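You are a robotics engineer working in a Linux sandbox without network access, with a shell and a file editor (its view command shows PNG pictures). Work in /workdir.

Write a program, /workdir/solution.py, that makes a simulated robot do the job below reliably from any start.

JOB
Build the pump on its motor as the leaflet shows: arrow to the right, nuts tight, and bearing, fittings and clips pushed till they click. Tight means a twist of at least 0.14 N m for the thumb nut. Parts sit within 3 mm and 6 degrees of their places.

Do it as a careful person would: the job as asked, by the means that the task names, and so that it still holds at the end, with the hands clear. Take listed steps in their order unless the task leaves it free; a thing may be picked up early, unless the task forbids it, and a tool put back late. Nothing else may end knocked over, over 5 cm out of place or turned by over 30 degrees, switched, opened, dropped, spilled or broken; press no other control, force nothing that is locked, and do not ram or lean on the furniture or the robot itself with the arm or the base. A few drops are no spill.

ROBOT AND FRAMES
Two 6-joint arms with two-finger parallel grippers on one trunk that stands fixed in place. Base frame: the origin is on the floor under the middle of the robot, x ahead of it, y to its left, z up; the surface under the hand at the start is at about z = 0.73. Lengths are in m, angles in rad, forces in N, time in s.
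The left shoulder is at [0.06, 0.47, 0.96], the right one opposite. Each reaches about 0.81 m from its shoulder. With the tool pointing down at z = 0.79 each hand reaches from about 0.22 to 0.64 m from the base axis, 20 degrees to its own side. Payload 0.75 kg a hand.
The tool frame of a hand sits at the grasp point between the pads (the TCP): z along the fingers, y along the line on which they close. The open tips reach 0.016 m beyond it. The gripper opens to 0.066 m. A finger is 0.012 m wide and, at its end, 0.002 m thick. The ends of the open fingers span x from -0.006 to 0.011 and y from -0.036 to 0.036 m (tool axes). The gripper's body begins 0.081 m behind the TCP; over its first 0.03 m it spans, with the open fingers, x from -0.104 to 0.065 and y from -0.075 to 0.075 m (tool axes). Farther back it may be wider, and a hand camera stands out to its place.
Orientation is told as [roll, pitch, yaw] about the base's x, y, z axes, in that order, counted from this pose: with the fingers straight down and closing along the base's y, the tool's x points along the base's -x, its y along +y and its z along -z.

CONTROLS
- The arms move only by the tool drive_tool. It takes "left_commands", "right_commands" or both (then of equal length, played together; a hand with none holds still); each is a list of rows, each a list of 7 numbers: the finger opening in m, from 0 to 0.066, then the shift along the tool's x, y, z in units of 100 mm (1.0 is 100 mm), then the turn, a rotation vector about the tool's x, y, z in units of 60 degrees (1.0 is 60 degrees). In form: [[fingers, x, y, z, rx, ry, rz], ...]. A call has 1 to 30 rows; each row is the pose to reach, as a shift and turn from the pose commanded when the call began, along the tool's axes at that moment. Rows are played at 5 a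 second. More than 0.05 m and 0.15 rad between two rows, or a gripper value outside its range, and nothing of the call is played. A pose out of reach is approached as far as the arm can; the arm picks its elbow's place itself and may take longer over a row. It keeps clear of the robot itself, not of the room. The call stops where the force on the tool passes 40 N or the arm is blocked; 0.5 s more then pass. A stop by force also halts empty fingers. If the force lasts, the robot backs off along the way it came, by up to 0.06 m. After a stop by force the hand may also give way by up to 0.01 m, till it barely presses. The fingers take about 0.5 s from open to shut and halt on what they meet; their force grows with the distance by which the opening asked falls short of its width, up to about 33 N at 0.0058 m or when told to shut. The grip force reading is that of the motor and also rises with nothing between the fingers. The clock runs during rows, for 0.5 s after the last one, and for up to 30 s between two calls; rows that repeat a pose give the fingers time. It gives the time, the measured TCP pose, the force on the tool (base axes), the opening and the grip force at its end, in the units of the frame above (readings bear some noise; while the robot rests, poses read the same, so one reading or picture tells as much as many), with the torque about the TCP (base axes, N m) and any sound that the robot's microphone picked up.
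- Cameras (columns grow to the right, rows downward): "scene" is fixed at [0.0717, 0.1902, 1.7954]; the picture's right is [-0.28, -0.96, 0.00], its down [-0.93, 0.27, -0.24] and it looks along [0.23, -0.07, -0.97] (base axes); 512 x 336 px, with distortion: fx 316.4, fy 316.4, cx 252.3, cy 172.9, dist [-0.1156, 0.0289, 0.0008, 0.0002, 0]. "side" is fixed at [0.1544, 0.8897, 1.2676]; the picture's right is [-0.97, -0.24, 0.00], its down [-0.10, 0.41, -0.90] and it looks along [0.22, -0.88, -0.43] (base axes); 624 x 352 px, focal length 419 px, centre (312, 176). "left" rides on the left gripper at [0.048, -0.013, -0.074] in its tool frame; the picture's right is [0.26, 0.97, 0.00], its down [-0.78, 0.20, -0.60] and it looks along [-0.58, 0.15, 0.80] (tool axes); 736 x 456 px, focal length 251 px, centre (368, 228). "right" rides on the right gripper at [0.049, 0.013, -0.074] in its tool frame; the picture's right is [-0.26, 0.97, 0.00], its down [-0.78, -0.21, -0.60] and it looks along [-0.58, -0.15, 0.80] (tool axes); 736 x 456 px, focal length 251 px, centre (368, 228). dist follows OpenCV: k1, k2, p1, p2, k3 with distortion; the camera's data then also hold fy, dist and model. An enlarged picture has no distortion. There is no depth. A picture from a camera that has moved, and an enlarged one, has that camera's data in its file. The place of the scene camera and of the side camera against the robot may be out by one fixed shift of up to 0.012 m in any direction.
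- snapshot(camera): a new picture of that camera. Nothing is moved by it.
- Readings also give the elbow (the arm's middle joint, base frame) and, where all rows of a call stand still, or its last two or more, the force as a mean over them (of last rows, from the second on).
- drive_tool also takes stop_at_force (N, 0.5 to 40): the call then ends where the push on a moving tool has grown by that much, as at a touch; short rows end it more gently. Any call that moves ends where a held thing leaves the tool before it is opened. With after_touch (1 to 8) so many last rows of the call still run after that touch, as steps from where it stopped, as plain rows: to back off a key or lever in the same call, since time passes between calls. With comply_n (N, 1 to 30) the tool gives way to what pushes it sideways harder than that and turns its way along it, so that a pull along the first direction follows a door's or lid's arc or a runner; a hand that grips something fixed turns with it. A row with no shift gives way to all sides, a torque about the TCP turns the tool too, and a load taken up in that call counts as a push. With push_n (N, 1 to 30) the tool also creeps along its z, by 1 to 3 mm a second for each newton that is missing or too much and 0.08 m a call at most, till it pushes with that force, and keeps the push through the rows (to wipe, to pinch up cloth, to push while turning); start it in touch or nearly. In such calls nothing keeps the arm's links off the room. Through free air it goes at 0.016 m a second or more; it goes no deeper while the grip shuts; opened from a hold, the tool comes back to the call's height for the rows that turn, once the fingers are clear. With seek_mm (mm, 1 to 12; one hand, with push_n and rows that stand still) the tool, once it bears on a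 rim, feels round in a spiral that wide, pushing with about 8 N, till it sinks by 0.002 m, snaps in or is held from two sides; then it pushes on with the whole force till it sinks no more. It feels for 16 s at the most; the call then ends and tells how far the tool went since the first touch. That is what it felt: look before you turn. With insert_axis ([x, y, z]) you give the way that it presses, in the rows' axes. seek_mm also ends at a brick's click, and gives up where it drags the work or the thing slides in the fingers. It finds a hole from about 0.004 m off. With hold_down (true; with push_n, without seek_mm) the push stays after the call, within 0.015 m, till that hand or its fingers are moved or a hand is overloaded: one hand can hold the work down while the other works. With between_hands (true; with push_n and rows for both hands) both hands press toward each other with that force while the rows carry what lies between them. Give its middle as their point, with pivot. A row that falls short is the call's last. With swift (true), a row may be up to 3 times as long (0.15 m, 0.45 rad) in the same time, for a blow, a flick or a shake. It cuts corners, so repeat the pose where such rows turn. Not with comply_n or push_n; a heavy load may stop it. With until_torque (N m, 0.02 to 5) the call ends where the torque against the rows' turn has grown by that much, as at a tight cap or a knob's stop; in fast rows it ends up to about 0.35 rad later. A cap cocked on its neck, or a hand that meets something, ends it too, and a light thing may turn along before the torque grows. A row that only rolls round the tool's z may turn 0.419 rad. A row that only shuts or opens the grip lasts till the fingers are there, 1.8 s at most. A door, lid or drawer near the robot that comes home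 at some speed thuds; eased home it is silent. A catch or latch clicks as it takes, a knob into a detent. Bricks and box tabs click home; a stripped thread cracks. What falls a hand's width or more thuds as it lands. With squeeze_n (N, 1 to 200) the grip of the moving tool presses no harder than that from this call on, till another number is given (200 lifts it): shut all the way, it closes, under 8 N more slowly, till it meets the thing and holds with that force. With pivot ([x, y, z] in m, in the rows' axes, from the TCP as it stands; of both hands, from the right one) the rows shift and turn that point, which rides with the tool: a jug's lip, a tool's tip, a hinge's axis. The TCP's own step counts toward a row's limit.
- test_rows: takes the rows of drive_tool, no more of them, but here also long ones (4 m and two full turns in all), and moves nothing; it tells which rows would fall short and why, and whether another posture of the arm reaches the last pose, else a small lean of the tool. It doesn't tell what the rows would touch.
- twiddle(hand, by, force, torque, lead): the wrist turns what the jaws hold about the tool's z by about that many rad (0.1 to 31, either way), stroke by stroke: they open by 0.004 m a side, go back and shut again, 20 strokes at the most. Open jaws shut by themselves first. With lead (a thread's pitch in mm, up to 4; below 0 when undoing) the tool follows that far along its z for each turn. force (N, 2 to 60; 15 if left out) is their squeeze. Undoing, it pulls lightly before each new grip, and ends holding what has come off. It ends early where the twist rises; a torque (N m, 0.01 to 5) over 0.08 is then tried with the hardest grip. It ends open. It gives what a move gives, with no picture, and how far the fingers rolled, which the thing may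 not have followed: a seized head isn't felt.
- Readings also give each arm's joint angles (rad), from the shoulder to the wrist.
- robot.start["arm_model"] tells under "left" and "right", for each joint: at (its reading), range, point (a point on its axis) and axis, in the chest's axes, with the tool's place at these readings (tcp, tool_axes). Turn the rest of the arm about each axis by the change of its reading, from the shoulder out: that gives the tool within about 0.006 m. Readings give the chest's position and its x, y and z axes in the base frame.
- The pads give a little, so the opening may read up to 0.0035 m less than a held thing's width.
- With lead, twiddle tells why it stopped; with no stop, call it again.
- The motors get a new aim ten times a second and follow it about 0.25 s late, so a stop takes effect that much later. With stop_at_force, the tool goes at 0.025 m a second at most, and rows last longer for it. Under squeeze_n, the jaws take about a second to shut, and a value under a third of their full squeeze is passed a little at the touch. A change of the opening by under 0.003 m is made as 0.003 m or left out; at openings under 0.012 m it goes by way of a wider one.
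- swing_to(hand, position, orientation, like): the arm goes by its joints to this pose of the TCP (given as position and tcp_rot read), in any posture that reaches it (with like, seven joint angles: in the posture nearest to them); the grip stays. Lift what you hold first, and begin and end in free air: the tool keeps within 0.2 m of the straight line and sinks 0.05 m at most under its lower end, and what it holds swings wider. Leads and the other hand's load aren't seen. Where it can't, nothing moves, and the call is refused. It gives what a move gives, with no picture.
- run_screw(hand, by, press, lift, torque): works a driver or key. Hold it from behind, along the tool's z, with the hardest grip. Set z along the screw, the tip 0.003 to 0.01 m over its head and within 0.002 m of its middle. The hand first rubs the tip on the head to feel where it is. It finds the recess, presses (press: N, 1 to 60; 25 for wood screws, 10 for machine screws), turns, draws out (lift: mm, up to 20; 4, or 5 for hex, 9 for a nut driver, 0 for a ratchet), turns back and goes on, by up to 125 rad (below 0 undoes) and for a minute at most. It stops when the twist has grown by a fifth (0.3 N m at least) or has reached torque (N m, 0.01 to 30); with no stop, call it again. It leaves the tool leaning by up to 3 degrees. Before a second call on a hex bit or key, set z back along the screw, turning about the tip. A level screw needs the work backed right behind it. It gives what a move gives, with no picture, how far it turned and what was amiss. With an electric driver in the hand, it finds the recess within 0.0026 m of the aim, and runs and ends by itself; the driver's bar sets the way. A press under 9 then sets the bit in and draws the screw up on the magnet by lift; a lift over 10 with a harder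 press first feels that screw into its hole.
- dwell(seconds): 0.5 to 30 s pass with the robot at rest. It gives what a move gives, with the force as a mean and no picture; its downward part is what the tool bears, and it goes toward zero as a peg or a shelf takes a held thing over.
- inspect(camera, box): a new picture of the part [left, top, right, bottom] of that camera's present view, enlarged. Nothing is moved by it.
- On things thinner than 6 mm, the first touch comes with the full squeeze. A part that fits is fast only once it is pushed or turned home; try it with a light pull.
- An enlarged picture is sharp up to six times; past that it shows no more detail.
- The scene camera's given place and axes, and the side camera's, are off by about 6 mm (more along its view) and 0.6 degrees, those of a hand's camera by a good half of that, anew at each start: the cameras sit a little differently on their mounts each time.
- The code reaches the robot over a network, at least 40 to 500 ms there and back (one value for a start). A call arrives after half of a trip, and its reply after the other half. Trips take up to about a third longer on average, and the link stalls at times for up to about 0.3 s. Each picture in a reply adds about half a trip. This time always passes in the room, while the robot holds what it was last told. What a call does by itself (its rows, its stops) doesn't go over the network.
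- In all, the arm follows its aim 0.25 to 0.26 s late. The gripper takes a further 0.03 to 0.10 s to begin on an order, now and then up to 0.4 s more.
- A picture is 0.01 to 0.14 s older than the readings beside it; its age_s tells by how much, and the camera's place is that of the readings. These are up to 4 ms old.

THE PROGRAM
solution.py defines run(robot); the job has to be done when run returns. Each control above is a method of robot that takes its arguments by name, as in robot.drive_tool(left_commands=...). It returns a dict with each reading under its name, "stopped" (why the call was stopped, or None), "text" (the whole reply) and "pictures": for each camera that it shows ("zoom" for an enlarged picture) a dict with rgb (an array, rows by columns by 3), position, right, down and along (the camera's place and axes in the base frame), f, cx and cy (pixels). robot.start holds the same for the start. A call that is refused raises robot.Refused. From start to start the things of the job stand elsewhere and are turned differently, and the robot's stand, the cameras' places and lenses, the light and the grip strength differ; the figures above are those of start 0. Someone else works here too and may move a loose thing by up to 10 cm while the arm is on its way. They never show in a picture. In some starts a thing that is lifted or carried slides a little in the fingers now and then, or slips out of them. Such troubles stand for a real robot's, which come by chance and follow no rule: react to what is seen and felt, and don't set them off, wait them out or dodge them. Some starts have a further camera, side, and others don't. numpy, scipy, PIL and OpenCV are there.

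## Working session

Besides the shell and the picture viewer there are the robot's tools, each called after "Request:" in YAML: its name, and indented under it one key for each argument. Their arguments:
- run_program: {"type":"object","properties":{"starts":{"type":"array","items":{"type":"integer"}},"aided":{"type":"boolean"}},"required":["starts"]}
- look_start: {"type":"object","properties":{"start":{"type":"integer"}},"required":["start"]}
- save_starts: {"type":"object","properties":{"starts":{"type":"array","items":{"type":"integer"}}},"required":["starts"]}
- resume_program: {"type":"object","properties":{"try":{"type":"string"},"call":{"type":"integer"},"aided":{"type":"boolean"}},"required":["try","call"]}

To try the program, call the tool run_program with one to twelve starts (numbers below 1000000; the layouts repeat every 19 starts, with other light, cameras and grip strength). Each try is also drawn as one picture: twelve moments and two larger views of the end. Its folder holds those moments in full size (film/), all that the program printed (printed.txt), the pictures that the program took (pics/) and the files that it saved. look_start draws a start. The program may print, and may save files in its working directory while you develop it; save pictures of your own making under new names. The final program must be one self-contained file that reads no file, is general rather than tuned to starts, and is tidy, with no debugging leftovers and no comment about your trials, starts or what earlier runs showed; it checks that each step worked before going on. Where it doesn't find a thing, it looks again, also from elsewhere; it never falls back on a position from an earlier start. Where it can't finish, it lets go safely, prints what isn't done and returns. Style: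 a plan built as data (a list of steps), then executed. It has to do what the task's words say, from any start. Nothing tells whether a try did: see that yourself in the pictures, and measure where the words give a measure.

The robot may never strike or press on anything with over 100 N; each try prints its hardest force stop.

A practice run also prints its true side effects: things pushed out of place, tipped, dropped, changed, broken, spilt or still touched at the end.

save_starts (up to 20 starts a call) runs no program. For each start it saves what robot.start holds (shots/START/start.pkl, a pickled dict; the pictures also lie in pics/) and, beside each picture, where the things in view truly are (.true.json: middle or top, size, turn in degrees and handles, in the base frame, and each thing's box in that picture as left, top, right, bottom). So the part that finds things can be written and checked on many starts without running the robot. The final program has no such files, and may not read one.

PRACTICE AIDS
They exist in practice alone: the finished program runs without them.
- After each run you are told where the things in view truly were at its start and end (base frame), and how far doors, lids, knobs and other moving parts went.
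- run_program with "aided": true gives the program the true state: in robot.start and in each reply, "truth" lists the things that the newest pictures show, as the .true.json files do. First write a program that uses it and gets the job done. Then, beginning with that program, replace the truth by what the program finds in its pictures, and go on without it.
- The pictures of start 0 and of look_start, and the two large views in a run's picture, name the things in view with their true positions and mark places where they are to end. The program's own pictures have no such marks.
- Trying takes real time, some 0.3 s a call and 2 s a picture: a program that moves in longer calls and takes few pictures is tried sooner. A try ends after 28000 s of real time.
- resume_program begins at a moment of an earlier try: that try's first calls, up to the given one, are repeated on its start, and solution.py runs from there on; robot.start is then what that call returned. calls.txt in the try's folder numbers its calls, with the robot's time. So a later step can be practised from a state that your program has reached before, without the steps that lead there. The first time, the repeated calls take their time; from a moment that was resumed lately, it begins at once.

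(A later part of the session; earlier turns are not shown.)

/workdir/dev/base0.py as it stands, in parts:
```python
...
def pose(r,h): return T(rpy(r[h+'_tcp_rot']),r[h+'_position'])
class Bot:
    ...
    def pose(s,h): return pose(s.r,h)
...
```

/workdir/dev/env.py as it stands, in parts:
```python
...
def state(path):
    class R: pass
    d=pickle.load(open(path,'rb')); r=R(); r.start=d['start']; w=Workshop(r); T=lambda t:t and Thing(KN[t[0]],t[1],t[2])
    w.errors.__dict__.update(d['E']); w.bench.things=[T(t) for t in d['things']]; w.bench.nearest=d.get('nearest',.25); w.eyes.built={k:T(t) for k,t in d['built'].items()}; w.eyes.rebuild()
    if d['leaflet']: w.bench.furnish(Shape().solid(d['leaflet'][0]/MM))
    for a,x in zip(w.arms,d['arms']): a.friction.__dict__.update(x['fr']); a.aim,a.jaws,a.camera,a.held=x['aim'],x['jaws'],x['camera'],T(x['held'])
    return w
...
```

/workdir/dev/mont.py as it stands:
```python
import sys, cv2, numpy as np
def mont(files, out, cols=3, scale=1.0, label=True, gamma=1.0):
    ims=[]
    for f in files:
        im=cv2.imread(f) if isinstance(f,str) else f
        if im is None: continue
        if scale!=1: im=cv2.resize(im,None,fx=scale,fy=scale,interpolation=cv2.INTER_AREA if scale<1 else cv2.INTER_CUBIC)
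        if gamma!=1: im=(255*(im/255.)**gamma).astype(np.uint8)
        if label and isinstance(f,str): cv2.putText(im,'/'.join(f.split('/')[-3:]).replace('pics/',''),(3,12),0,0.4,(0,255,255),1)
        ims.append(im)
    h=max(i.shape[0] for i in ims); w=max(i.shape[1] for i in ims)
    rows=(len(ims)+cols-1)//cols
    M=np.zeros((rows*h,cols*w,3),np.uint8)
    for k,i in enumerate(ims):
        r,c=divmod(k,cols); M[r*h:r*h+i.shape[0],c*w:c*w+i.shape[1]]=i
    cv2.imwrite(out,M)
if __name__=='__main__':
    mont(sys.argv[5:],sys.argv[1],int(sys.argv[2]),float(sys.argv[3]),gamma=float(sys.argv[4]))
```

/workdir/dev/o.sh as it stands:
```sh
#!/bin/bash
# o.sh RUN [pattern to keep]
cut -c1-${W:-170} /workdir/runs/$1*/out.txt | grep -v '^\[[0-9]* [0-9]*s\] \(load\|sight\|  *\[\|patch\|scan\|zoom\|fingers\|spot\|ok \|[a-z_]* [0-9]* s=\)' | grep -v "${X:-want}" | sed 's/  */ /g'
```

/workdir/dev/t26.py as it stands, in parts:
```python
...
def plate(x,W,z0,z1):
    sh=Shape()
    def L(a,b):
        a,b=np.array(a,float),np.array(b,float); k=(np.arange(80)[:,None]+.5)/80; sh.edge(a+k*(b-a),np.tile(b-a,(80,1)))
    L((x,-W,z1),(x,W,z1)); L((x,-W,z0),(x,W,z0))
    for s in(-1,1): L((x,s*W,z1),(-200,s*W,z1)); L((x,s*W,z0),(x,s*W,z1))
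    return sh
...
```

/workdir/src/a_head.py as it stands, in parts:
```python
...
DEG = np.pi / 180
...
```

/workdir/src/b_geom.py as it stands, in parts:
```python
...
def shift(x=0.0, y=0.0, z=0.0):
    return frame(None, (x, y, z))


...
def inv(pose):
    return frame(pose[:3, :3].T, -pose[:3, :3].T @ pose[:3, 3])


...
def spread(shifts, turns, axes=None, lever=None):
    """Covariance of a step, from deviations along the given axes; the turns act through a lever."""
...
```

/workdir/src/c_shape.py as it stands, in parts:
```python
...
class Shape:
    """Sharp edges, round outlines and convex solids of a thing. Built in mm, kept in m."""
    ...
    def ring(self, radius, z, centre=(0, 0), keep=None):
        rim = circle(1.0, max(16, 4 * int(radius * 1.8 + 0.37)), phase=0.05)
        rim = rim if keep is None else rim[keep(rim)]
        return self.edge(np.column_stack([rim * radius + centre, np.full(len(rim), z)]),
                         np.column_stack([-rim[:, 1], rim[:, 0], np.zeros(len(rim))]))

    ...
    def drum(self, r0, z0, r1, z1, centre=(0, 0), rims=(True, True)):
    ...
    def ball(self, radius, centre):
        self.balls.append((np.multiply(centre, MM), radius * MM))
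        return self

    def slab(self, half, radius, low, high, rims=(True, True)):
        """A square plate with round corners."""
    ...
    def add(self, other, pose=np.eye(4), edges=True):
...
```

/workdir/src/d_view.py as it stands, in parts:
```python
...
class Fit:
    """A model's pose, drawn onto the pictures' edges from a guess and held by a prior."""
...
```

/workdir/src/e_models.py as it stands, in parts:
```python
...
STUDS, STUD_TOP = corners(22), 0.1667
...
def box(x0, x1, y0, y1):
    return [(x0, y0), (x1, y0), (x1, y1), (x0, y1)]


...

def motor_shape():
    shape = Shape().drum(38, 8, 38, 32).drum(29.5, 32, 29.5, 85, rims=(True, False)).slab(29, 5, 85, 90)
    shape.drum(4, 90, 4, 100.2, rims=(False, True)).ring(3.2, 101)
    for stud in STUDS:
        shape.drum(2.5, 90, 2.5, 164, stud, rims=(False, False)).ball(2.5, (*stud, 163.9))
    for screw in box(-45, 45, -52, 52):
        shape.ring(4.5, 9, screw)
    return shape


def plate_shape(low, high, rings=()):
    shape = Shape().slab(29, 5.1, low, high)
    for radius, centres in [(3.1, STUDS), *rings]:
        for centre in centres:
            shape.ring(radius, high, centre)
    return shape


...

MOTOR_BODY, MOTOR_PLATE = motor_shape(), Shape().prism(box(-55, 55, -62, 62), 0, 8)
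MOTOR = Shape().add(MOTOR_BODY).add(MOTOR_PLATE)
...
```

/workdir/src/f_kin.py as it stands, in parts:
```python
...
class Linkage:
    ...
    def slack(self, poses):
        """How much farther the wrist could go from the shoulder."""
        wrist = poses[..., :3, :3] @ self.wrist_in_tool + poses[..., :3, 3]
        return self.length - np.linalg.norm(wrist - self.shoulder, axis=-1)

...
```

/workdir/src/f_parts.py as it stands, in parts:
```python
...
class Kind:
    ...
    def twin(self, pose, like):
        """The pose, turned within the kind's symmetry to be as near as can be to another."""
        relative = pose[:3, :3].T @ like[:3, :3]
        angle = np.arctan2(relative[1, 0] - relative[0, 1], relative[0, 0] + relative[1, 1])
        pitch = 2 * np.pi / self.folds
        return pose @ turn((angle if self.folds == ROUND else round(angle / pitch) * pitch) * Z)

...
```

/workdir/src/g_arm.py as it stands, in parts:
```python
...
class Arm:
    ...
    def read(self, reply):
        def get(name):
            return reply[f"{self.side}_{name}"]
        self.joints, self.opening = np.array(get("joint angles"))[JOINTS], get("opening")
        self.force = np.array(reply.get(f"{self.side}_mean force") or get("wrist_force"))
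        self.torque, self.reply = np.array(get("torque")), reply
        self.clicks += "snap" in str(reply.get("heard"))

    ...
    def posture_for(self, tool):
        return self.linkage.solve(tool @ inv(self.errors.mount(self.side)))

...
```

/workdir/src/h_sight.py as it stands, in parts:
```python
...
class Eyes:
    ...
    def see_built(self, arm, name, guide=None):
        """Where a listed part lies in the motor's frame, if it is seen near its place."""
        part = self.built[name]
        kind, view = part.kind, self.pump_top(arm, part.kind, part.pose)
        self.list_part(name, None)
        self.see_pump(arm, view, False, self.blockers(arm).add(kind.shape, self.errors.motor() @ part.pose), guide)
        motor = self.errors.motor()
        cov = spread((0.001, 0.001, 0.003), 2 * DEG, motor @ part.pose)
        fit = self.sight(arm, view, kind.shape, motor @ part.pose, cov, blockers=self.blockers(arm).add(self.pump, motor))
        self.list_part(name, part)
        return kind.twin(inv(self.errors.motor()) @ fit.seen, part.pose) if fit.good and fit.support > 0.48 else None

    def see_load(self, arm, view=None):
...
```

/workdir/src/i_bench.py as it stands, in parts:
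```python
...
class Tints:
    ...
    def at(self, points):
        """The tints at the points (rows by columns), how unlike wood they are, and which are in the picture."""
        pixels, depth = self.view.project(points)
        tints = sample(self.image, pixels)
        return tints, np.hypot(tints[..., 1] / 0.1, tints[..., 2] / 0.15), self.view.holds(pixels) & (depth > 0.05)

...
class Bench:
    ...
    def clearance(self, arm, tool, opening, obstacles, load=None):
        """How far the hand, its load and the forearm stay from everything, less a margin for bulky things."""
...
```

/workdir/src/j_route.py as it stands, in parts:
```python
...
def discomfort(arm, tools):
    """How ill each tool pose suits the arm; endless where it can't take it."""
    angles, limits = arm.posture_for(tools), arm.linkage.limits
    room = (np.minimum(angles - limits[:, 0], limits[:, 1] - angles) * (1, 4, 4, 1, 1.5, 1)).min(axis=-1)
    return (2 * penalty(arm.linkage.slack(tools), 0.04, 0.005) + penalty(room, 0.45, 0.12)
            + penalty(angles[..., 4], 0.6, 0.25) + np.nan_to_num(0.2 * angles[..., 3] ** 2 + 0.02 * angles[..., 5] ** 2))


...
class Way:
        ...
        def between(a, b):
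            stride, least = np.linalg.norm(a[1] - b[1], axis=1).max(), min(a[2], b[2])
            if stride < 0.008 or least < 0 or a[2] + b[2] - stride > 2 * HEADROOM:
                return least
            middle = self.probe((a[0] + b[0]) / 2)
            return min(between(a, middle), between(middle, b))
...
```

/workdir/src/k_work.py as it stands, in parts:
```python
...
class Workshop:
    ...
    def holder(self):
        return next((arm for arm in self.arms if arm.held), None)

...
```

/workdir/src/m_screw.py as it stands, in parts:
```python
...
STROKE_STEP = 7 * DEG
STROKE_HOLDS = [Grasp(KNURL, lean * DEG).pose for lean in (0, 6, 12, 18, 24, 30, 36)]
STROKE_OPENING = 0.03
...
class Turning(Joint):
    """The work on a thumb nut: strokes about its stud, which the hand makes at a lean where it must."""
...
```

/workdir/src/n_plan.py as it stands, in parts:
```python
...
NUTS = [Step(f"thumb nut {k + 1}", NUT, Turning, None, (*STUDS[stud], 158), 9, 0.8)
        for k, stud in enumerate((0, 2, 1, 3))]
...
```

View /workdir/dev/m.png

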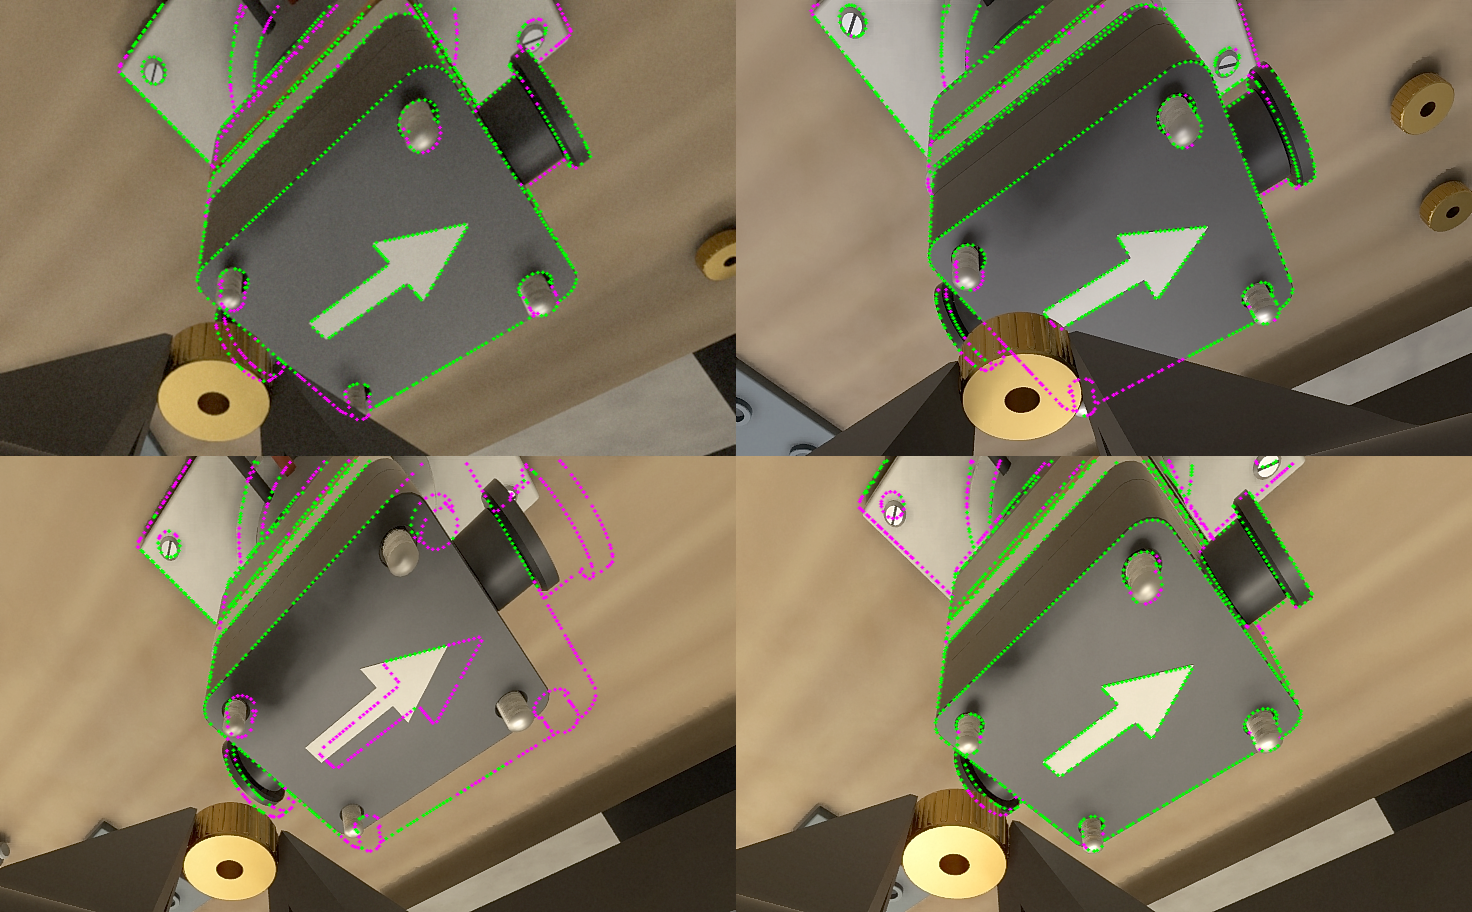

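```bash
cd /workdir; python3 - <<'E'
from dev.ed import *
between('e_models.py','def motor_shape():','def plate_shape','''def studs_shape():
    shape = Shape()
    for stud in STUDS:
        shape.drum(2.5, 90, 2.5, 164, stud, rims=(False, False)).ball(2.5, (*stud, 163.9))
    return shape


def motor_shape():
    shape = Shape().drum(38, 8, 38, 32).drum(29.5, 32, 29.5, 85, rims=(True, False)).slab(29, 5, 85, 90)
    shape.drum(4, 90, 4, 100.2, rims=(False, True)).ring(3.2, 101)
    for screw in box(-45, 45, -52, 52):
        shape.ring(4.5, 9, screw)
    return shape.add(MOTOR_STUDS)


''')
sub('e_models.py','MOTOR_BODY, MOTOR_PLATE = motor_shape()','MOTOR_STUDS = studs_shape()\nMOTOR_BODY, MOTOR_PLATE = motor_shape()')
sub('h_sight.py','''        return kind.twin(inv(self.errors.motor()) @ fit.seen, part.pose) if fit.good and fit.support > 0.48 else None
''','''        if not fit.good or fit.support < 0.48:
            return None
        seen = kind.twin(inv(self.errors.motor()) @ fit.seen, part.pose)
        return shift(z=seen[2, 3] - part.pose[2, 3]) @ self.see_play(arm, fit, part) if kind.is_plate else seen

    def see_play(self, arm, fit, plate):
        """Where a fitted plate lies within its play on the studs."""
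        motor = plate.kind.twin(fit.pose, self.errors.motor() @ plate.pose) @ inv(plate.pose)
        cov = spread((0.0005, 0.0005, 1e-5), (1e-5, 1e-5, 0.7 * DEG), motor)
        blockers = self.blockers(arm).add(plate.kind.shape, fit.pose)
        return inv(Fit(MOTOR_STUDS, [fit.traces[0].view], motor, motor, cov, blockers).pose) @ motor @ plate.pose
''')
E
grep -n 'SETBACK\|SAVED setback\|FAILED\|twist\|STROKES' runs/050_start23/out.txt; grep -B4 'SETBACK.*turned' runs/050_start23/out.txt | grep ' J '
```

```text
865:[643 902s] SETBACK the thumb nut 1 can't be turned on its stud
867:[644 903s] SAVED setback1 call 644 clock None
898:[666 935s] SETBACK the thumb nut 1 can't be turned on its stud
900:[667 936s] SAVED setback2 call 667 clock None
991:[729 1024s] SETBACK the thumb nut 1 doesn't go in
993:[730 1025s] SAVED setback3 call 730 clock None
1027:[754 1056s] SETBACK the thumb nut 1 can't be turned on its stud
1029:[755 1057s] SAVED setback4 call 755 clock None
1042:[765 1070s] SETBACK the thumb nut 1 can't be turned on its stud
1044:[766 1070s] SAVED setback5 call 766 clock None
1060:[778 1086s] SETBACK the thumb nut 1 can't be turned on its stud
1062:[779 1086s] SAVED setback6 call 779 clock None
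1063:[779 1086s] FAILED the thumb nut 1 can't be turned on its stud
1064:[779 1086s] SETBACK the thumb nut can't be put down
1066:[780 1087s] SAVED setback7 call 780 clock None
1067:[780 1087s] SETBACK the thumb nut can't be put down
1069:[781 1087s] SAVED setback8 call 781 clock None
1070:[781 1087s] SETBACK the thumb nut can't be put down
1072:[782 1087s] SAVED setback9 call 782 clock None
[641 899s]    J [ 0.3  0.7 14.1 -0.2  0.1 -0. ] F [ 1.  0. -0.] [([0.534, 0.023, 0.911], 8.0, 1)]
[643 902s]    J [ 1.   2.1  4.8 -0.2  0.1  0. ] F [2. 3. 0.] [([0.532, 0.022, 0.902], -6.0, 0)]
[664 932s]    J [ 0.   2.2  7.5 -0.6 -0.1  0. ] F [-0. -0.  1.] [([0.533, 0.023, 0.904], 2.0, 2)]
[666 935s]    J [ 1.3  2.4  5.1 -1.3  0.2  0. ] F [2. 2. 2.] [([0.532, 0.022, 0.902], 1.0, 0)]
[752 1054s]    J [ 1.3 -0.1  6.4 -0.5  0.1  0. ] F [ 2.  4. -1.] [([0.534, 0.029, 0.902], 3.0, 2)]
[754 1056s]    J [ 0.6 -0.4  4.9 -0.2 -0.1  0. ] F [3. 1. 2.] [([0.535, 0.03, 0.901], 3.0, 2)]
[763 1067s]    J [ 0.8  0.  12.7  0.2 -0.2  0. ] F [ 0.  0. -1.] [([0.536, 0.029, 0.909], 3.0, 2)]
[765 1070s]    J [ 1.4 -0.2  5.5 -0.1  0.2  0. ] F [ 3.  2. -1.] [([0.534, 0.03, 0.902], 3.0, 2)]
[776 1083s]    J [ 0.8  0.3  8.5 -0.1 -0.1  0. ] F [-1. -1.  0.] [([0.535, 0.029, 0.904], 3.0, 2)]
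[778 1086s]    J [ 0.7 -0.1  4.8 -0.1  0.1  0. ] F [-1. -0. -0.] [([0.535, 0.029, 0.901], 3.0, 2)]
```

```bash
cd /workdir; sed -n '860,1030p' runs/050_start23/out.txt | cut -c1-150 | sed 's/  */ /g' | grep -v sight | paste - - | cut -c1-200
```

```text
[641 899s] J [ 0.3 0.7 14.1 -0.2 0.1 -0. ] F [ 1. 0. -0.] [([0.534, 0.023, 0.911], 8.0, 1)]	[643 902s] load 451 s=0.47 z=1.7 n=96 [ 7.86 0.48 17.48]
[643 902s] J [ 1. 2.1 4.8 -0.2 0.1 0. ] F [2. 3. 0.] [([0.532, 0.022, 0.902], -6.0, 0)]	[643 902s] SETBACK the thumb nut 1 can't be turned on its stud
[644 903s] zoom 453 setback	[644 903s] SAVED setback1 call 644 clock None
[648 910s] load 454 s=0.56 z=1.4 n=93 [ 7.89 0.55 17.71]	[648 910s] J [-0.4 1. 20.5 -1.4 0.1 0. ] F [ 1. -0. -0.] [([0.534, 0.023, 0.917], 2.0, 1)]
[650 913s] load 456 s=0.47 z=1.2 n=95 [ 7.84 0.53 17.73]	[650 913s] J [-0.9 0. 13.5 -0.6 -0.3 0. ] F [ 1. 1. -1.] [([0.535, 0.024, 0.91], 2.0, 1)]
[652 916s] load 458 s=0.45 z=1.2 n=96 [ 7.74 0.59 17.64]	[652 916s] J [-2.8 -0.8 8.4 -0.5 -0.2 0. ] F [2. 2. 2.] [([0.537, 0.024, 0.905], 2.0, 1)]
[654 919s] load 460 s=0.43 z=1.2 n=96 [ 7.78 0.58 17.66]	[654 919s] J [-3.6 -2.1 8.4 -0.7 0.3 0. ] F [1. 1. 4.] [([0.538, 0.025, 0.905], 2.0, 1)]
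[656 922s] load 462 s=0.45 z=0.4 n=97 [ 8.17 0.64 17.08]	[656 922s] J [ 0.2 -1.2 17.1 0.5 0.4 0. ] F [ 2. 2. -0.] [([0.534, 0.026, 0.914], 2.0, 1)]
[658 924s] load 464 s=0.48 z=0.2 n=95 [ 8.07 0.71 17.09]	[658 924s] J [ 1. -0.2 12.8 -0.7 -0.1 -0. ] F [ 3. 2. -1.] [([0.533, 0.025, 0.909], 2.0, 1)]
[660 926s] load 466 s=0.45 z=0.5 n=97 [ 8.07 0.62 17.1 ]	[660 927s] J [ 0.9 0.6 8.4 0.6 -0.2 -0. ] F [-3. -2. -1.] [([0.533, 0.024, 0.905], 2.0, 3)]
[662 929s] load 468 s=0.42 z=0.3 n=93 [ 8.04 0.72 17.09]	[662 929s] J [-1.3 -0.1 10.3 -0.2 -0.4 0. ] F [ 3. 1. -0.] [([0.535, 0.024, 0.906], 2.0, 2)]
[664 932s] load 470 s=0.42 z=0.2 n=95 [ 7.99 0.7 17.08]	[664 932s] J [ 0. 2.2 7.5 -0.6 -0.1 0. ] F [-0. -0. 1.] [([0.533, 0.023, 0.904], 2.0, 2)]
[666 935s] load 472 s=0.44 z=0.5 n=103 [ 8.15 0.65 17.28]	[666 935s] J [ 1.3 2.4 5.1 -1.3 0.2 0. ] F [2. 2. 2.] [([0.532, 0.022, 0.902], 1.0, 0)]
[666 935s] SETBACK the thumb nut 1 can't be turned on its stud	[667 936s] zoom 474 setback
[667 936s] SAVED setback2 call 667 clock None	[671 943s] load 475 s=0.42 z=0.4 n=96 [ 8.1 0.62 17.24]
[671 943s] J [-1.8 2.3 23.9 0.3 -0.3 0. ] F [ 1. 0. -0.] [([0.535, 0.021, 0.92], 0.0, 1)]	[673 946s] load 477 s=0.42 z=0.3 n=98 [ 8.14 0.62 17.25]
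[673 946s] J [ 0.3 0. 16.4 0.3 0.1 0. ] F [ 2. 2. -0.] [([0.534, 0.024, 0.913], 0.0, 0)]	[675 949s] load 479 s=0.43 z=0.2 n=100 [ 8.15 0.64 17.21]
[675 949s] J [ 0.7 0.9 7.7 0.2 -0. -0. ] F [-2. -2. 1.] [([0.533, 0.024, 0.904], 1.0, 1)]	[677 952s] load 481 s=0.43 z=0.3 n=94 [ 8.16 0.64 17.2 ]
[677 952s] J [-0.5 -1.1 8.4 -1. 0.1 -0. ] F [0. 1. 4.] [([0.534, 0.025, 0.905], 1.0, 1)]	[679 955s] load 483 s=0.45 z=0.4 n=103 [ 8.52 0.68 16.63]
[679 955s] J [ 0.6 2.7 8. 0.4 0. -0. ] F [-1. -1. -1.] [([0.533, 0.022, 0.904], 1.0, 2)]	[681 957s] load 485 s=0.44 z=0.2 n=95 [ 8.53 0.69 16.62]
[681 957s] J [-0.1 -0.5 15.5 0. -0.3 -0. ] F [ 3. 1. -0.] [([0.534, 0.025, 0.912], 1.0, 1)]	[683 960s] load 487 s=0.42 z=0.3 n=103 [ 8.53 0.71 16.64]
[683 960s] J [-1.2 -0.5 8.4 -0.5 0.5 0. ] F [2. 1. 3.] [([0.535, 0.025, 0.905], 1.0, 1)]	[685 963s] load 489 s=0.46 z=0.3 n=101 [ 8.54 0.73 16.63]
[685 963s] J [-1.2 -0.7 8.5 -0.7 0.5 -0. ] F [0. 0. 1.] [([0.535, 0.025, 0.905], 1.0, 0)]	[687 965s] load 491 s=0.45 z=0.2 n=100 [ 8.78 0.84 16.14]
[687 965s] J [-0.1 0.2 14.9 0. -0.1 0. ] F [-3. -3. -1.] [([0.534, 0.025, 0.912], 2.0, 1)]	[689 968s] load 493 s=0.43 z=0.2 n=98 [ 8.81 0.83 16.14]
[689 968s] J [-1.5 -0.2 8.4 -0.4 0.3 -0. ] F [-0. 0. 2.] [([0.536, 0.025, 0.905], 1.0, 1)]	[691 971s] load 495 s=0.45 z=0.4 n=96 [ 8.84 0.79 16.07]
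[691 971s] J [-1.2 -0.9 8.6 -0.2 0.3 -0. ] F [-1. -1. 3.] [([0.536, 0.026, 0.905], 1.0, 1)]	[693 973s] load 497 s=0.47 z=0.5 n=99 [ 9.05 0.92 15.67]
[693 973s] J [ 0.2 -1.1 13.6 0.1 -0.4 0. ] F [2. 1. 0.] [([0.535, 0.027, 0.91], 1.0, 2)]	[695 976s] load 499 s=0.45 z=0.3 n=99 [ 9.1 0.87 15.7 ]
[695 976s] J [-0.6 0.4 12.4 -0.2 0.5 0. ] F [1. 2. 0.] [([0.535, 0.025, 0.909], 1.0, 1)]	[697 978s] load 501 s=0.47 z=0.4 n=102 [ 9.12 0.83 15.7 ]
[697 978s] J [ 2.8 0.7 14.4 0.4 -0.1 0. ] F [-0. -0. -1.] [([0.533, 0.026, 0.911], 2.0, 2)]	[699 980s] load 503 s=0.47 z=0.4 n=94 [ 9.03 0.92 15.66]
[699 981s] J [ 1.1 0.2 13.1 -0.1 -0.3 -0. ] F [-2. -1. -0.] [([0.533, 0.026, 0.909], 1.0, 2)]	[701 983s] load 505 s=0.51 z=0.3 n=100 [ 9.09 0.88 15.68]
[701 984s] J [ 0.8 0.5 8.7 -0.3 0.3 -0. ] F [3. 3. 1.] [([0.533, 0.025, 0.905], 1.0, 1)]	[703 986s] load 507 s=0.49 z=0.4 n=100 [ 9.11 0.88 15.7 ]
[703 986s] J [ 0.7 -0.4 8.4 -1.1 0.7 0. ] F [2. 3. 4.] [([0.534, 0.026, 0.905], 1.0, 1)]	[705 989s] load 509 s=0.44 z=0.4 n=98 [ 9.36 1.02 15.14]
[705 989s] J [-0.1 1.1 12.5 -0. -0.5 -0. ] F [ 2. 2. -1.] [([0.535, 0.025, 0.909], 2.0, 2)]	[707 992s] load 511 s=0.47 z=0.4 n=99 [ 9.38 1.01 15.15]
[707 992s] J [-0.9 2.6 8.5 -0.1 0.2 -0. ] F [-0. 0. -1.] [([0.535, 0.023, 0.905], 1.0, 1)]	[709 995s] load 513 s=0.46 z=0.2 n=100 [ 9.44 0.95 15.16]
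[709 995s] J [-2.1 1.2 8.4 -0.6 0.7 -0. ] F [2. 1. 2.] [([0.536, 0.025, 0.905], 1.0, 1)]	[711 997s] load 515 s=0.45 z=0.2 n=94 [ 9.79 1.07 14.6 ]
[711 997s] J [ 1.1 -1.3 13.2 0.4 -0.1 -0. ] F [ 2. 3. -1.] [([0.535, 0.028, 0.909], 1.0, 2)]	[713 1001s] load 517 s=0.48 z=0.3 n=97 [ 9.79 1.09 14.61]
[713 1001s] J [ 1.1 -0.4 8.7 -1. 0.3 0. ] F [1. 2. 3.] [([0.534, 0.027, 0.905], 1.0, 2)]	[715 1004s] load 519 s=0.48 z=0.3 n=97 [ 9.79 1.1 14.59]
[715 1004s] J [ 1.5 -0.2 8.6 -0.7 -0. 0. ] F [-1. 0. 3.] [([0.533, 0.027, 0.905], 1.0, 2)]	[717 1006s] load 521 s=0.49 z=0.2 n=100 [10.03 1.21 14.23]
[717 1006s] J [ 0. 1.8 13. -0.1 -0. -0. ] F [ 3. 2. -0.] [([0.535, 0.025, 0.909], 2.0, 2)]	[719 1009s] load 523 s=0.49 z=0.1 n=99 [10.02 1.18 14.22]
[719 1009s] J [-0.3 1.8 8.6 -0.6 0.3 0. ] F [ 1. -0. 1.] [([0.535, 0.025, 0.905], 2.0, 1)]	[721 1012s] load 525 s=0.46 z=0.2 n=99 [10.02 1.2 14.21]
[721 1013s] J [-0.3 1.6 8.9 -0.6 0.2 0. ] F [3. 2. 3.] [([0.535, 0.026, 0.905], 1.0, 1)]	[723 1015s] load 527 s=0.48 z=0.3 n=98 [10.06 1.23 14.15]
[723 1015s] J [-1.4 1.1 16.2 0.2 -0.1 -0. ] F [-2. -2. -1.] [([0.536, 0.026, 0.912], 2.0, 2)]	[725 1018s] load 529 s=0.50 z=0.2 n=93 [10.07 1.26 14.19]
[725 1018s] J [-1.2 -0.6 13.6 -0.5 -0.1 -0. ] F [-1. 0. -1.] [([0.537, 0.027, 0.91], 2.0, 2)]	[727 1021s] load 531 s=0.47 z=0.2 n=95 [10.07 1.24 14.17]
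[727 1021s] J [-1.7 -0.2 8.7 -0.3 0.1 0. ] F [1. 2. 1.] [([0.537, 0.027, 0.905], 1.0, 1)]	[729 1024s] load 533 s=0.51 z=0.2 n=86 [10.12 1.21 14.18]
[729 1024s] J [-2.3 -0.9 8.3 -0.8 0.5 -0. ] F [1. 0. 0.] [([0.537, 0.027, 0.905], 1.0, 1)]	[729 1024s] SETBACK the thumb nut 1 doesn't go in
[730 1025s] zoom 535 setback	[730 1025s] SAVED setback3 call 730 clock None
[734 1031s] load 536 s=0.50 z=0.3 n=93 [10.43 1.35 13.56]	[734 1031s] J [-1.1 -0.4 24.3 -0.1 0.2 -0. ] F [-0. 1. -0.] [([0.536, 0.028, 0.92], 3.0, 2)]
[736 1033s] load 538 s=0.47 z=0.2 n=88 [10.43 1.35 13.56]	[736 1033s] J [-2.2 -1.4 13.3 -0.1 -0. -0. ] F [ 3. 2. -1.] [([0.538, 0.029, 0.909], 2.0, 2)]
[738 1036s] load 540 s=0.47 z=0.1 n=100 [10.46 1.32 13.57]	[738 1036s] J [ 0.2 0.5 15.8 -0.3 0.1 0. ] F [ 2. 2. -0.] [([0.535, 0.027, 0.912], 3.0, 2)]
[740 1039s] load 542 s=0.50 z=0.3 n=91 [10.42 1.37 13.54]	[740 1039s] J [1.1 0.6 8.7 0.2 0.2 0. ] F [-2. -2. 0.] [([0.534, 0.027, 0.905], 3.0, 2)]
[742 1042s] load 544 s=0.51 z=0.3 n=92 [10.45 1.36 13.58]	[742 1042s] J [ 0.7 -1.2 7.8 -0.7 0.4 -0. ] F [-0. 1. -0.] [([0.535, 0.029, 0.904], 3.0, 1)]
[744 1044s] load 546 s=0.47 z=0.6 n=102 [10.99 1.62 12.51]	[744 1044s] J [ 1.4 1.7 10.5 0.1 -0.6 0. ] F [ 2. 1. -1.] [([0.534, 0.028, 0.906], 3.0, 2)]
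[746 1046s] load 548 s=0.50 z=0.4 n=88 [11.08 1.58 12.54]	[746 1046s] J [-1.4 0.3 15.3 0.3 0.6 -0. ] F [ 3. 2. -1.] [([0.537, 0.028, 0.911], 3.0, 2)]
[748 1048s] load 550 s=0.49 z=0.4 n=90 [11.11 1.58 12.54]	[748 1048s] J [-0.9 -0.7 15.8 -0.2 0.4 0. ] F [ 1. 0. -2.] [([0.537, 0.029, 0.912], 3.0, 2)]
[750 1050s] load 552 s=0.42 z=0.4 n=92 [11.1 1.59 12.54]	[750 1050s] J [-0.4 -0.1 14.3 -0.1 -0.2 -0. ] F [ 3. 2. -0.] [([0.536, 0.029, 0.91], 2.0, 2)]
[752 1054s] load 554 s=0.49 z=0.4 n=94 [11.1 1.58 12.55]	[752 1054s] J [ 1.3 -0.1 6.4 -0.5 0.1 0. ] F [ 2. 4. -1.] [([0.534, 0.029, 0.902], 3.0, 2)]
[754 1056s] load 556 s=0.49 z=0.6 n=86 [11.06 1.61 12.5 ]	[754 1056s] J [ 0.6 -0.4 4.9 -0.2 -0.1 0. ] F [3. 1. 2.] [([0.535, 0.03, 0.901], 3.0, 2)]
[754 1056s] SETBACK the thumb nut 1 can't be turned on its stud	[755 1057s] zoom 558 setback
[755 1057s] SAVED setback4 call 755 clock None	[759 1062s] load 559 s=0.51 z=0.4 n=101 [11.08 1.57 12.54]
```

```bash
cd /workdir; cat > dev/t64.py <<'E'
exec(open('/workdir/dev/env.py').read())
for tag in ('setback1','setback4'):
    w=state(f'/workdir/runs/050_start23/state_{tag}.pkl'); arm=w.holder()
    for step in NUTS:
        j=Turning(w,step); j.turns=0
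        for hold,name in [(arm.held.pose,'held')]+[(h,round(np.arccos(-h[2,2])/DEG)) for h in STROKE_HOLDS]:
          for a in w.arms:
            if name=='held' and a is not arm: continue
            angles, obstacles = np.arange(-2*np.pi, 2 * np.pi, STROKE_STEP), w.bench.obstacles()
            tools = j.at(hold, angles); D=discomfort(a, tools); S=a.linkage.slack(tools)
            jump=np.append(0,np.abs(np.diff(a.posture_for(tools), axis=0)).max(axis=1))
            s=''.join('s' if S[i]<.012 else 'd' if not D[i]<2.2 else 'j' if not jump[i]<3*STROKE_STEP else 'c' if w.bench.clearance(a,tools[i],STROKE_OPENING,obstacles)<.002 else '.' for i in range(len(angles)))
            if name=='held' or tag=='setback1' and name in(0,18,36): print(step.name,a.side,name,s)
E
python3 dev/t64.py
```

```text
thumb nut 1 right held ssssssssssssssssssssssssss......jjj.....sssssssssssssssssssssssssssssssssssssj.....jjj.....ssssssssssss
thumb nut 1 left 0 sssssssssssssssssssssssssssssssssssssssssssssssssssssssssssssssssssssssssssssssssssssssssssssssssssssss
thumb nut 1 right 0 sssssssssssssssssssssssssssssssssssssssssssssssssssssssssssssssssssssssssssssssssssssssssssssssssssssss
thumb nut 1 left 18 sssssssssssssssssssssssssssssssssssssssssssssssssssssssssssssssssssssssssssssssssssssssssssssssssssssss
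thumb nut 1 right 18 sssssssssssssssssssssssssssssssssssssssssssssssssssssssssssssssssssssssssssssssssssssssssssssssssssssss
thumb nut 1 left 36 .sssssssssssssssssssssssssssssssssssss..............sssssssssssssssssssssssssssssssssssssj.............
thumb nut 1 right 36 ssssssssssssssssssssssssssss.........sssssssssssssssssssssssssssssssssssssssssss........sssssssssssssss
thumb nut 2 right held sssssssssssssssssssssss........dddj........sssssssssssssssssssssssssssssssj........ddd........sssssssss
thumb nut 2 left 0 sssssssssssssssssssssssssssssssssssssssssssssssssssssssssssssssssssssssssssssssssssssssssssssssssssssss
thumb nut 2 right 0 sssssssssssssssssssssssssssssssssssssssssssssssssssssssssssssssssssssssssssssssssssssssssssssssssssssss
thumb nut 2 left 18 sssssssssssssssssssssssssssssssssssssssssssssssssssssssssssssssssssssssssssssssssssssssssssssssssssssss
thumb nut 2 right 18 sssssssssssssssssssssssssss...........sssssssssssssssssssssssssssssssssssssssss..........ssssssssssssss
thumb nut 2 left 36 ..sssssssssssssssssssssssssssssssssssss..............sssssssssssssssssssssssssssssssssssss.............
thumb nut 2 right 36 sssssssssssssssssssssssj..................sssssssssssssssssssssssssssssssss..................ssssssssss
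thumb nut 3 right held ssssssssssssssssssssssss.......ddj.......ssssssssssssssssssssssssssssssssssj.......ddj......sssssssssss
thumb nut 3 left 0 sssssssssssssssssssssssssssssssssssssssssssssssssssssssssssssssssssssssssssssssssssssssssssssssssssssss
thumb nut 3 right 0 sssssssssssssssssssssssssssssssssssssssssssssssssssssssssssssssssssssssssssssssssssssssssssssssssssssss
thumb nut 3 left 18 ssssssssssssssssssssssssssssssssssssssss...........ssssssssssssssssssssssssssssssssssssssss............
thumb nut 3 right 18 sssssssssssssssssssssssssssssssssssssssssssssssssssssssssssssssssssssssssssssssssssssssssssssssssssssss
thumb nut 3 left 36 ....ssssssssssssssssssssssssssssssss...................sssssssssssssssssssssssssssssssss...............
thumb nut 3 right 36 sssssssssssssssssssssssss..............ssssssssssssssssssssssssssssssssssssss..............ssssssssssss
thumb nut 4 right held sssssssssssssssssssssssss.......ddj.......ssssssssssssssssssssssssssssssssssj.......dd.......ssssssssss
thumb nut 4 left 0 sssssssssssssssssssssssssssssssssssssssssssssssssssssssssssssssssssssssssssssssssssssssssssssssssssssss
thumb nut 4 right 0 sssssssssssssssssssssssssssssssssssssssssssssssssssssssssssssssssssssssssssssssssssssssssssssssssssssss
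thumb nut 4 left 18 sssssssssssssssssssssssssssssssssssssssssssssssssssssssssssssssssssssssssssssssssssssssssssssssssssssss
thumb nut 4 right 18 sssssssssssssssssssssssssssssssssssssssssssssssssssssssssssssssssssssssssssssssssssssssssssssssssssssss
thumb nut 4 left 36 sssssssssssssssssssssssssssssssssssssssss.........sssssssssssssssssssssssssssssssssssssssssss.........s
thumb nut 4 right 36 ssssssssssssssssssssssssss..............sssssssssssssssssssssssssssssssssssssj.............ssssssssssss
thumb nut 1 right held ssssssssssssssssssssssssssj.....jj......ssssssssssssssssssssssssssssssssssssss......jj.....ssssssssssss
thumb nut 2 right held sssssssssssssssssssssss........dddj........sssssssssssssssssssssssssssssssj........ddd........sssssssss
thumb nut 3 right held ssssssssssssssssssssssssj......jdj.......ssssssssssssssssssssssssssssssssssj.......djj......sssssssssss
thumb nut 4 right held sssssssssssssssssssssssss.......ddj.......ssssssssssssssssssssssssssssssssssj.......djj......ssssssssss
```

```bash
cd /workdir; for r in 046_start34 050_start31 050_start26 050_start28 050_start23; do echo $r; awk '/STEP/{if(n)printf "%s:%d ",s,n; s=$4 $5 $6; n=0} / J \[/{n++} END{printf "%s:%d\n",s,n}' runs/$r/out.txt; done; X='want\|mark\|BEND\|twist' W=150 dev/o.sh 050_start26 | sed -n '/STEP bearing$/,/STEP bearing housing/p'
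```

```text
046_start34
bearing:7 bearinghousing:6 diaphragm:6 valveplate:8 cartridge1:7 cartridge2:3 cartridge3:4 cartridge4:7 cover:10 thumbnut1:9 thumbnut2:7 thumbnut3:4 thumbnut4:13 fitting1:10 fitting2:17 clip1:9 clip2:9
050_start31
bearing:6 bearinghousing:9 diaphragm:8 valveplate:5 cartridge1:3 cartridge2:16 cartridge3:14 cartridge4:13 cover:12 thumbnut1:4 thumbnut2:5 thumbnut3:5 thumbnut4:8 fitting1:11 fitting2:15 clip1:17 clip2:11
050_start26
bearing:13 bearinghousing:8 diaphragm:10 valveplate:5 cartridge1:6 cartridge2:3 cartridge3:5 cartridge4:6 cover:11 thumbnut1:4 thumbnut2:5 thumbnut3:4 thumbnut4:4 fitting1:6 fitting2:27 clip1:9 clip2:8
050_start28
bearing:8 bearinghousing:6 diaphragm:7 valveplate:7 cartridge1:7 cartridge2:4 cartridge3:8 cartridge4:6 cover:5 thumbnut1:4 thumbnut2:3 thumbnut3:3 thumbnut4:13 fitting1:6 fitting2:10 clip1:7 clip2:6
050_start23
bearing:13 bearinghousing:9 diaphragm:15 valveplate:5 cartridge1:8 cartridge2:10 cartridge3:21 cartridge4:5 cover:6 thumbnut1:94
[97 130s] STEP bearing
[97 132s] LEG bearing left 38 True 1.36 [279.54 45.11 737.38] 0.0
[107 144s] miss [16.62 0.6 19.68]
[109 145s] miss [-0.94 1.7 -0.36]
[110 146s] grip 0.0278 33.0
[112 149s] held [-0.03 -1.7 -0.6 0.39 -0.11 -0.3 ] [-0.96 0.01 -0.98 0.37 0.11 -0.29]
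[115 158s] J [ 2.2 0.7 80.6 0.6 -0. -0. ] F [ 2. -1. -1.] [([0.411, -0.098, 0.909], 44.0, 1)]
[117 162s] J [ 0.9 0.9 14.5 0.2 -0. 0. ] F [-0. 3. -0.] [([0.409, -0.099, 0.843], 44.0, 1)]
[119 164s] J [-0.2 -1.7 18.1 -0.4 -0.1 -0. ] F [ 1. 0. -1.] [([0.41, -0.101, 0.847], 44.0, 0)]
[121 166s] J [-0.4 2. 14.6 0.6 0.2 0. ] F [-1. 2. -1.] [([0.408, -0.099, 0.843], 44.0, 1)]
[123 168s] J [-1.1 -3. 19.8 -0.8 0.3 0. ] F [ 2. -1. -0.] [([0.411, -0.103, 0.848], 44.0, 1)]
[125 171s] J [ 0.2 -0.3 3.6 -1.1 -0.2 0. ] F [ 3. -5. -4.] [([0.41, -0.1, 0.832], 44.0, 1)]
[127 173s] J [ 0. -0.6 1.7 0. -0. -0. ] F [-0. 1. 2.] []
[129 175s] J [ 0.1 -0.6 1.7 -0.3 -0.2 -0. ] F [ 0. -1. 13.] []
[131 177s] J [-0.1 -0.5 1.8 -0.5 -0.3 0. ] F [ 1. -1. 19.] []
[133 180s] J [-0.2 0.1 1.8 0.3 -0. 0. ] F [ 1. -2. 20.] []
[135 182s] J [-0. -0.3 1.8 -0.1 -0.5 0. ] F [-2. 4. 31.] []
[137 184s] J [-0.1 -0.2 1.7 -0.1 -0.4 0. ] F [ 1. -1. 32.] []
[139 186s] J [ 0. -0.2 1.8 0. -0.3 0. ] F [ 0. 0. 36.] []
[140 188s] ROBOT drive_tool stopped in row 6 (left hand): the force on the tool passed its limit at 43 N (the readings are from after the stop); th
[143 191s] CHECK bearing [ 0.45 -0.68 1.57 -0.41 -0.53 0. ]
[143 192s] PUSH right 37.5 0.012
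[149 200s] tip [-1.13 0.88 5.58]
[151 202s] tip [-0.25 -0.04 -0.52]
[155 206s] read [-0.86 0.28 -3.39]
[156 206s] pushed 7 [ 0.32 -0.2 10.28] [-0.82 0.05 -3.56]
[157 207s] read [-0.37 0.02 -4.43]
[158 208s] pushed 12 [ 0.55 0.25 17.04] [-0.75 0.35 -3.89]
[159 209s] ROBOT drive_tool None [('heard', 'snap')]
[159 209s] read [-1.05 0.48 -4.39]
[163 212s] CHECK bearing [-0.05 0.12 0.35 0.44 0.4 0. ]
[164 213s] SAVED bearing call 164 clock None
[164 213s] STEP bearing housing
```

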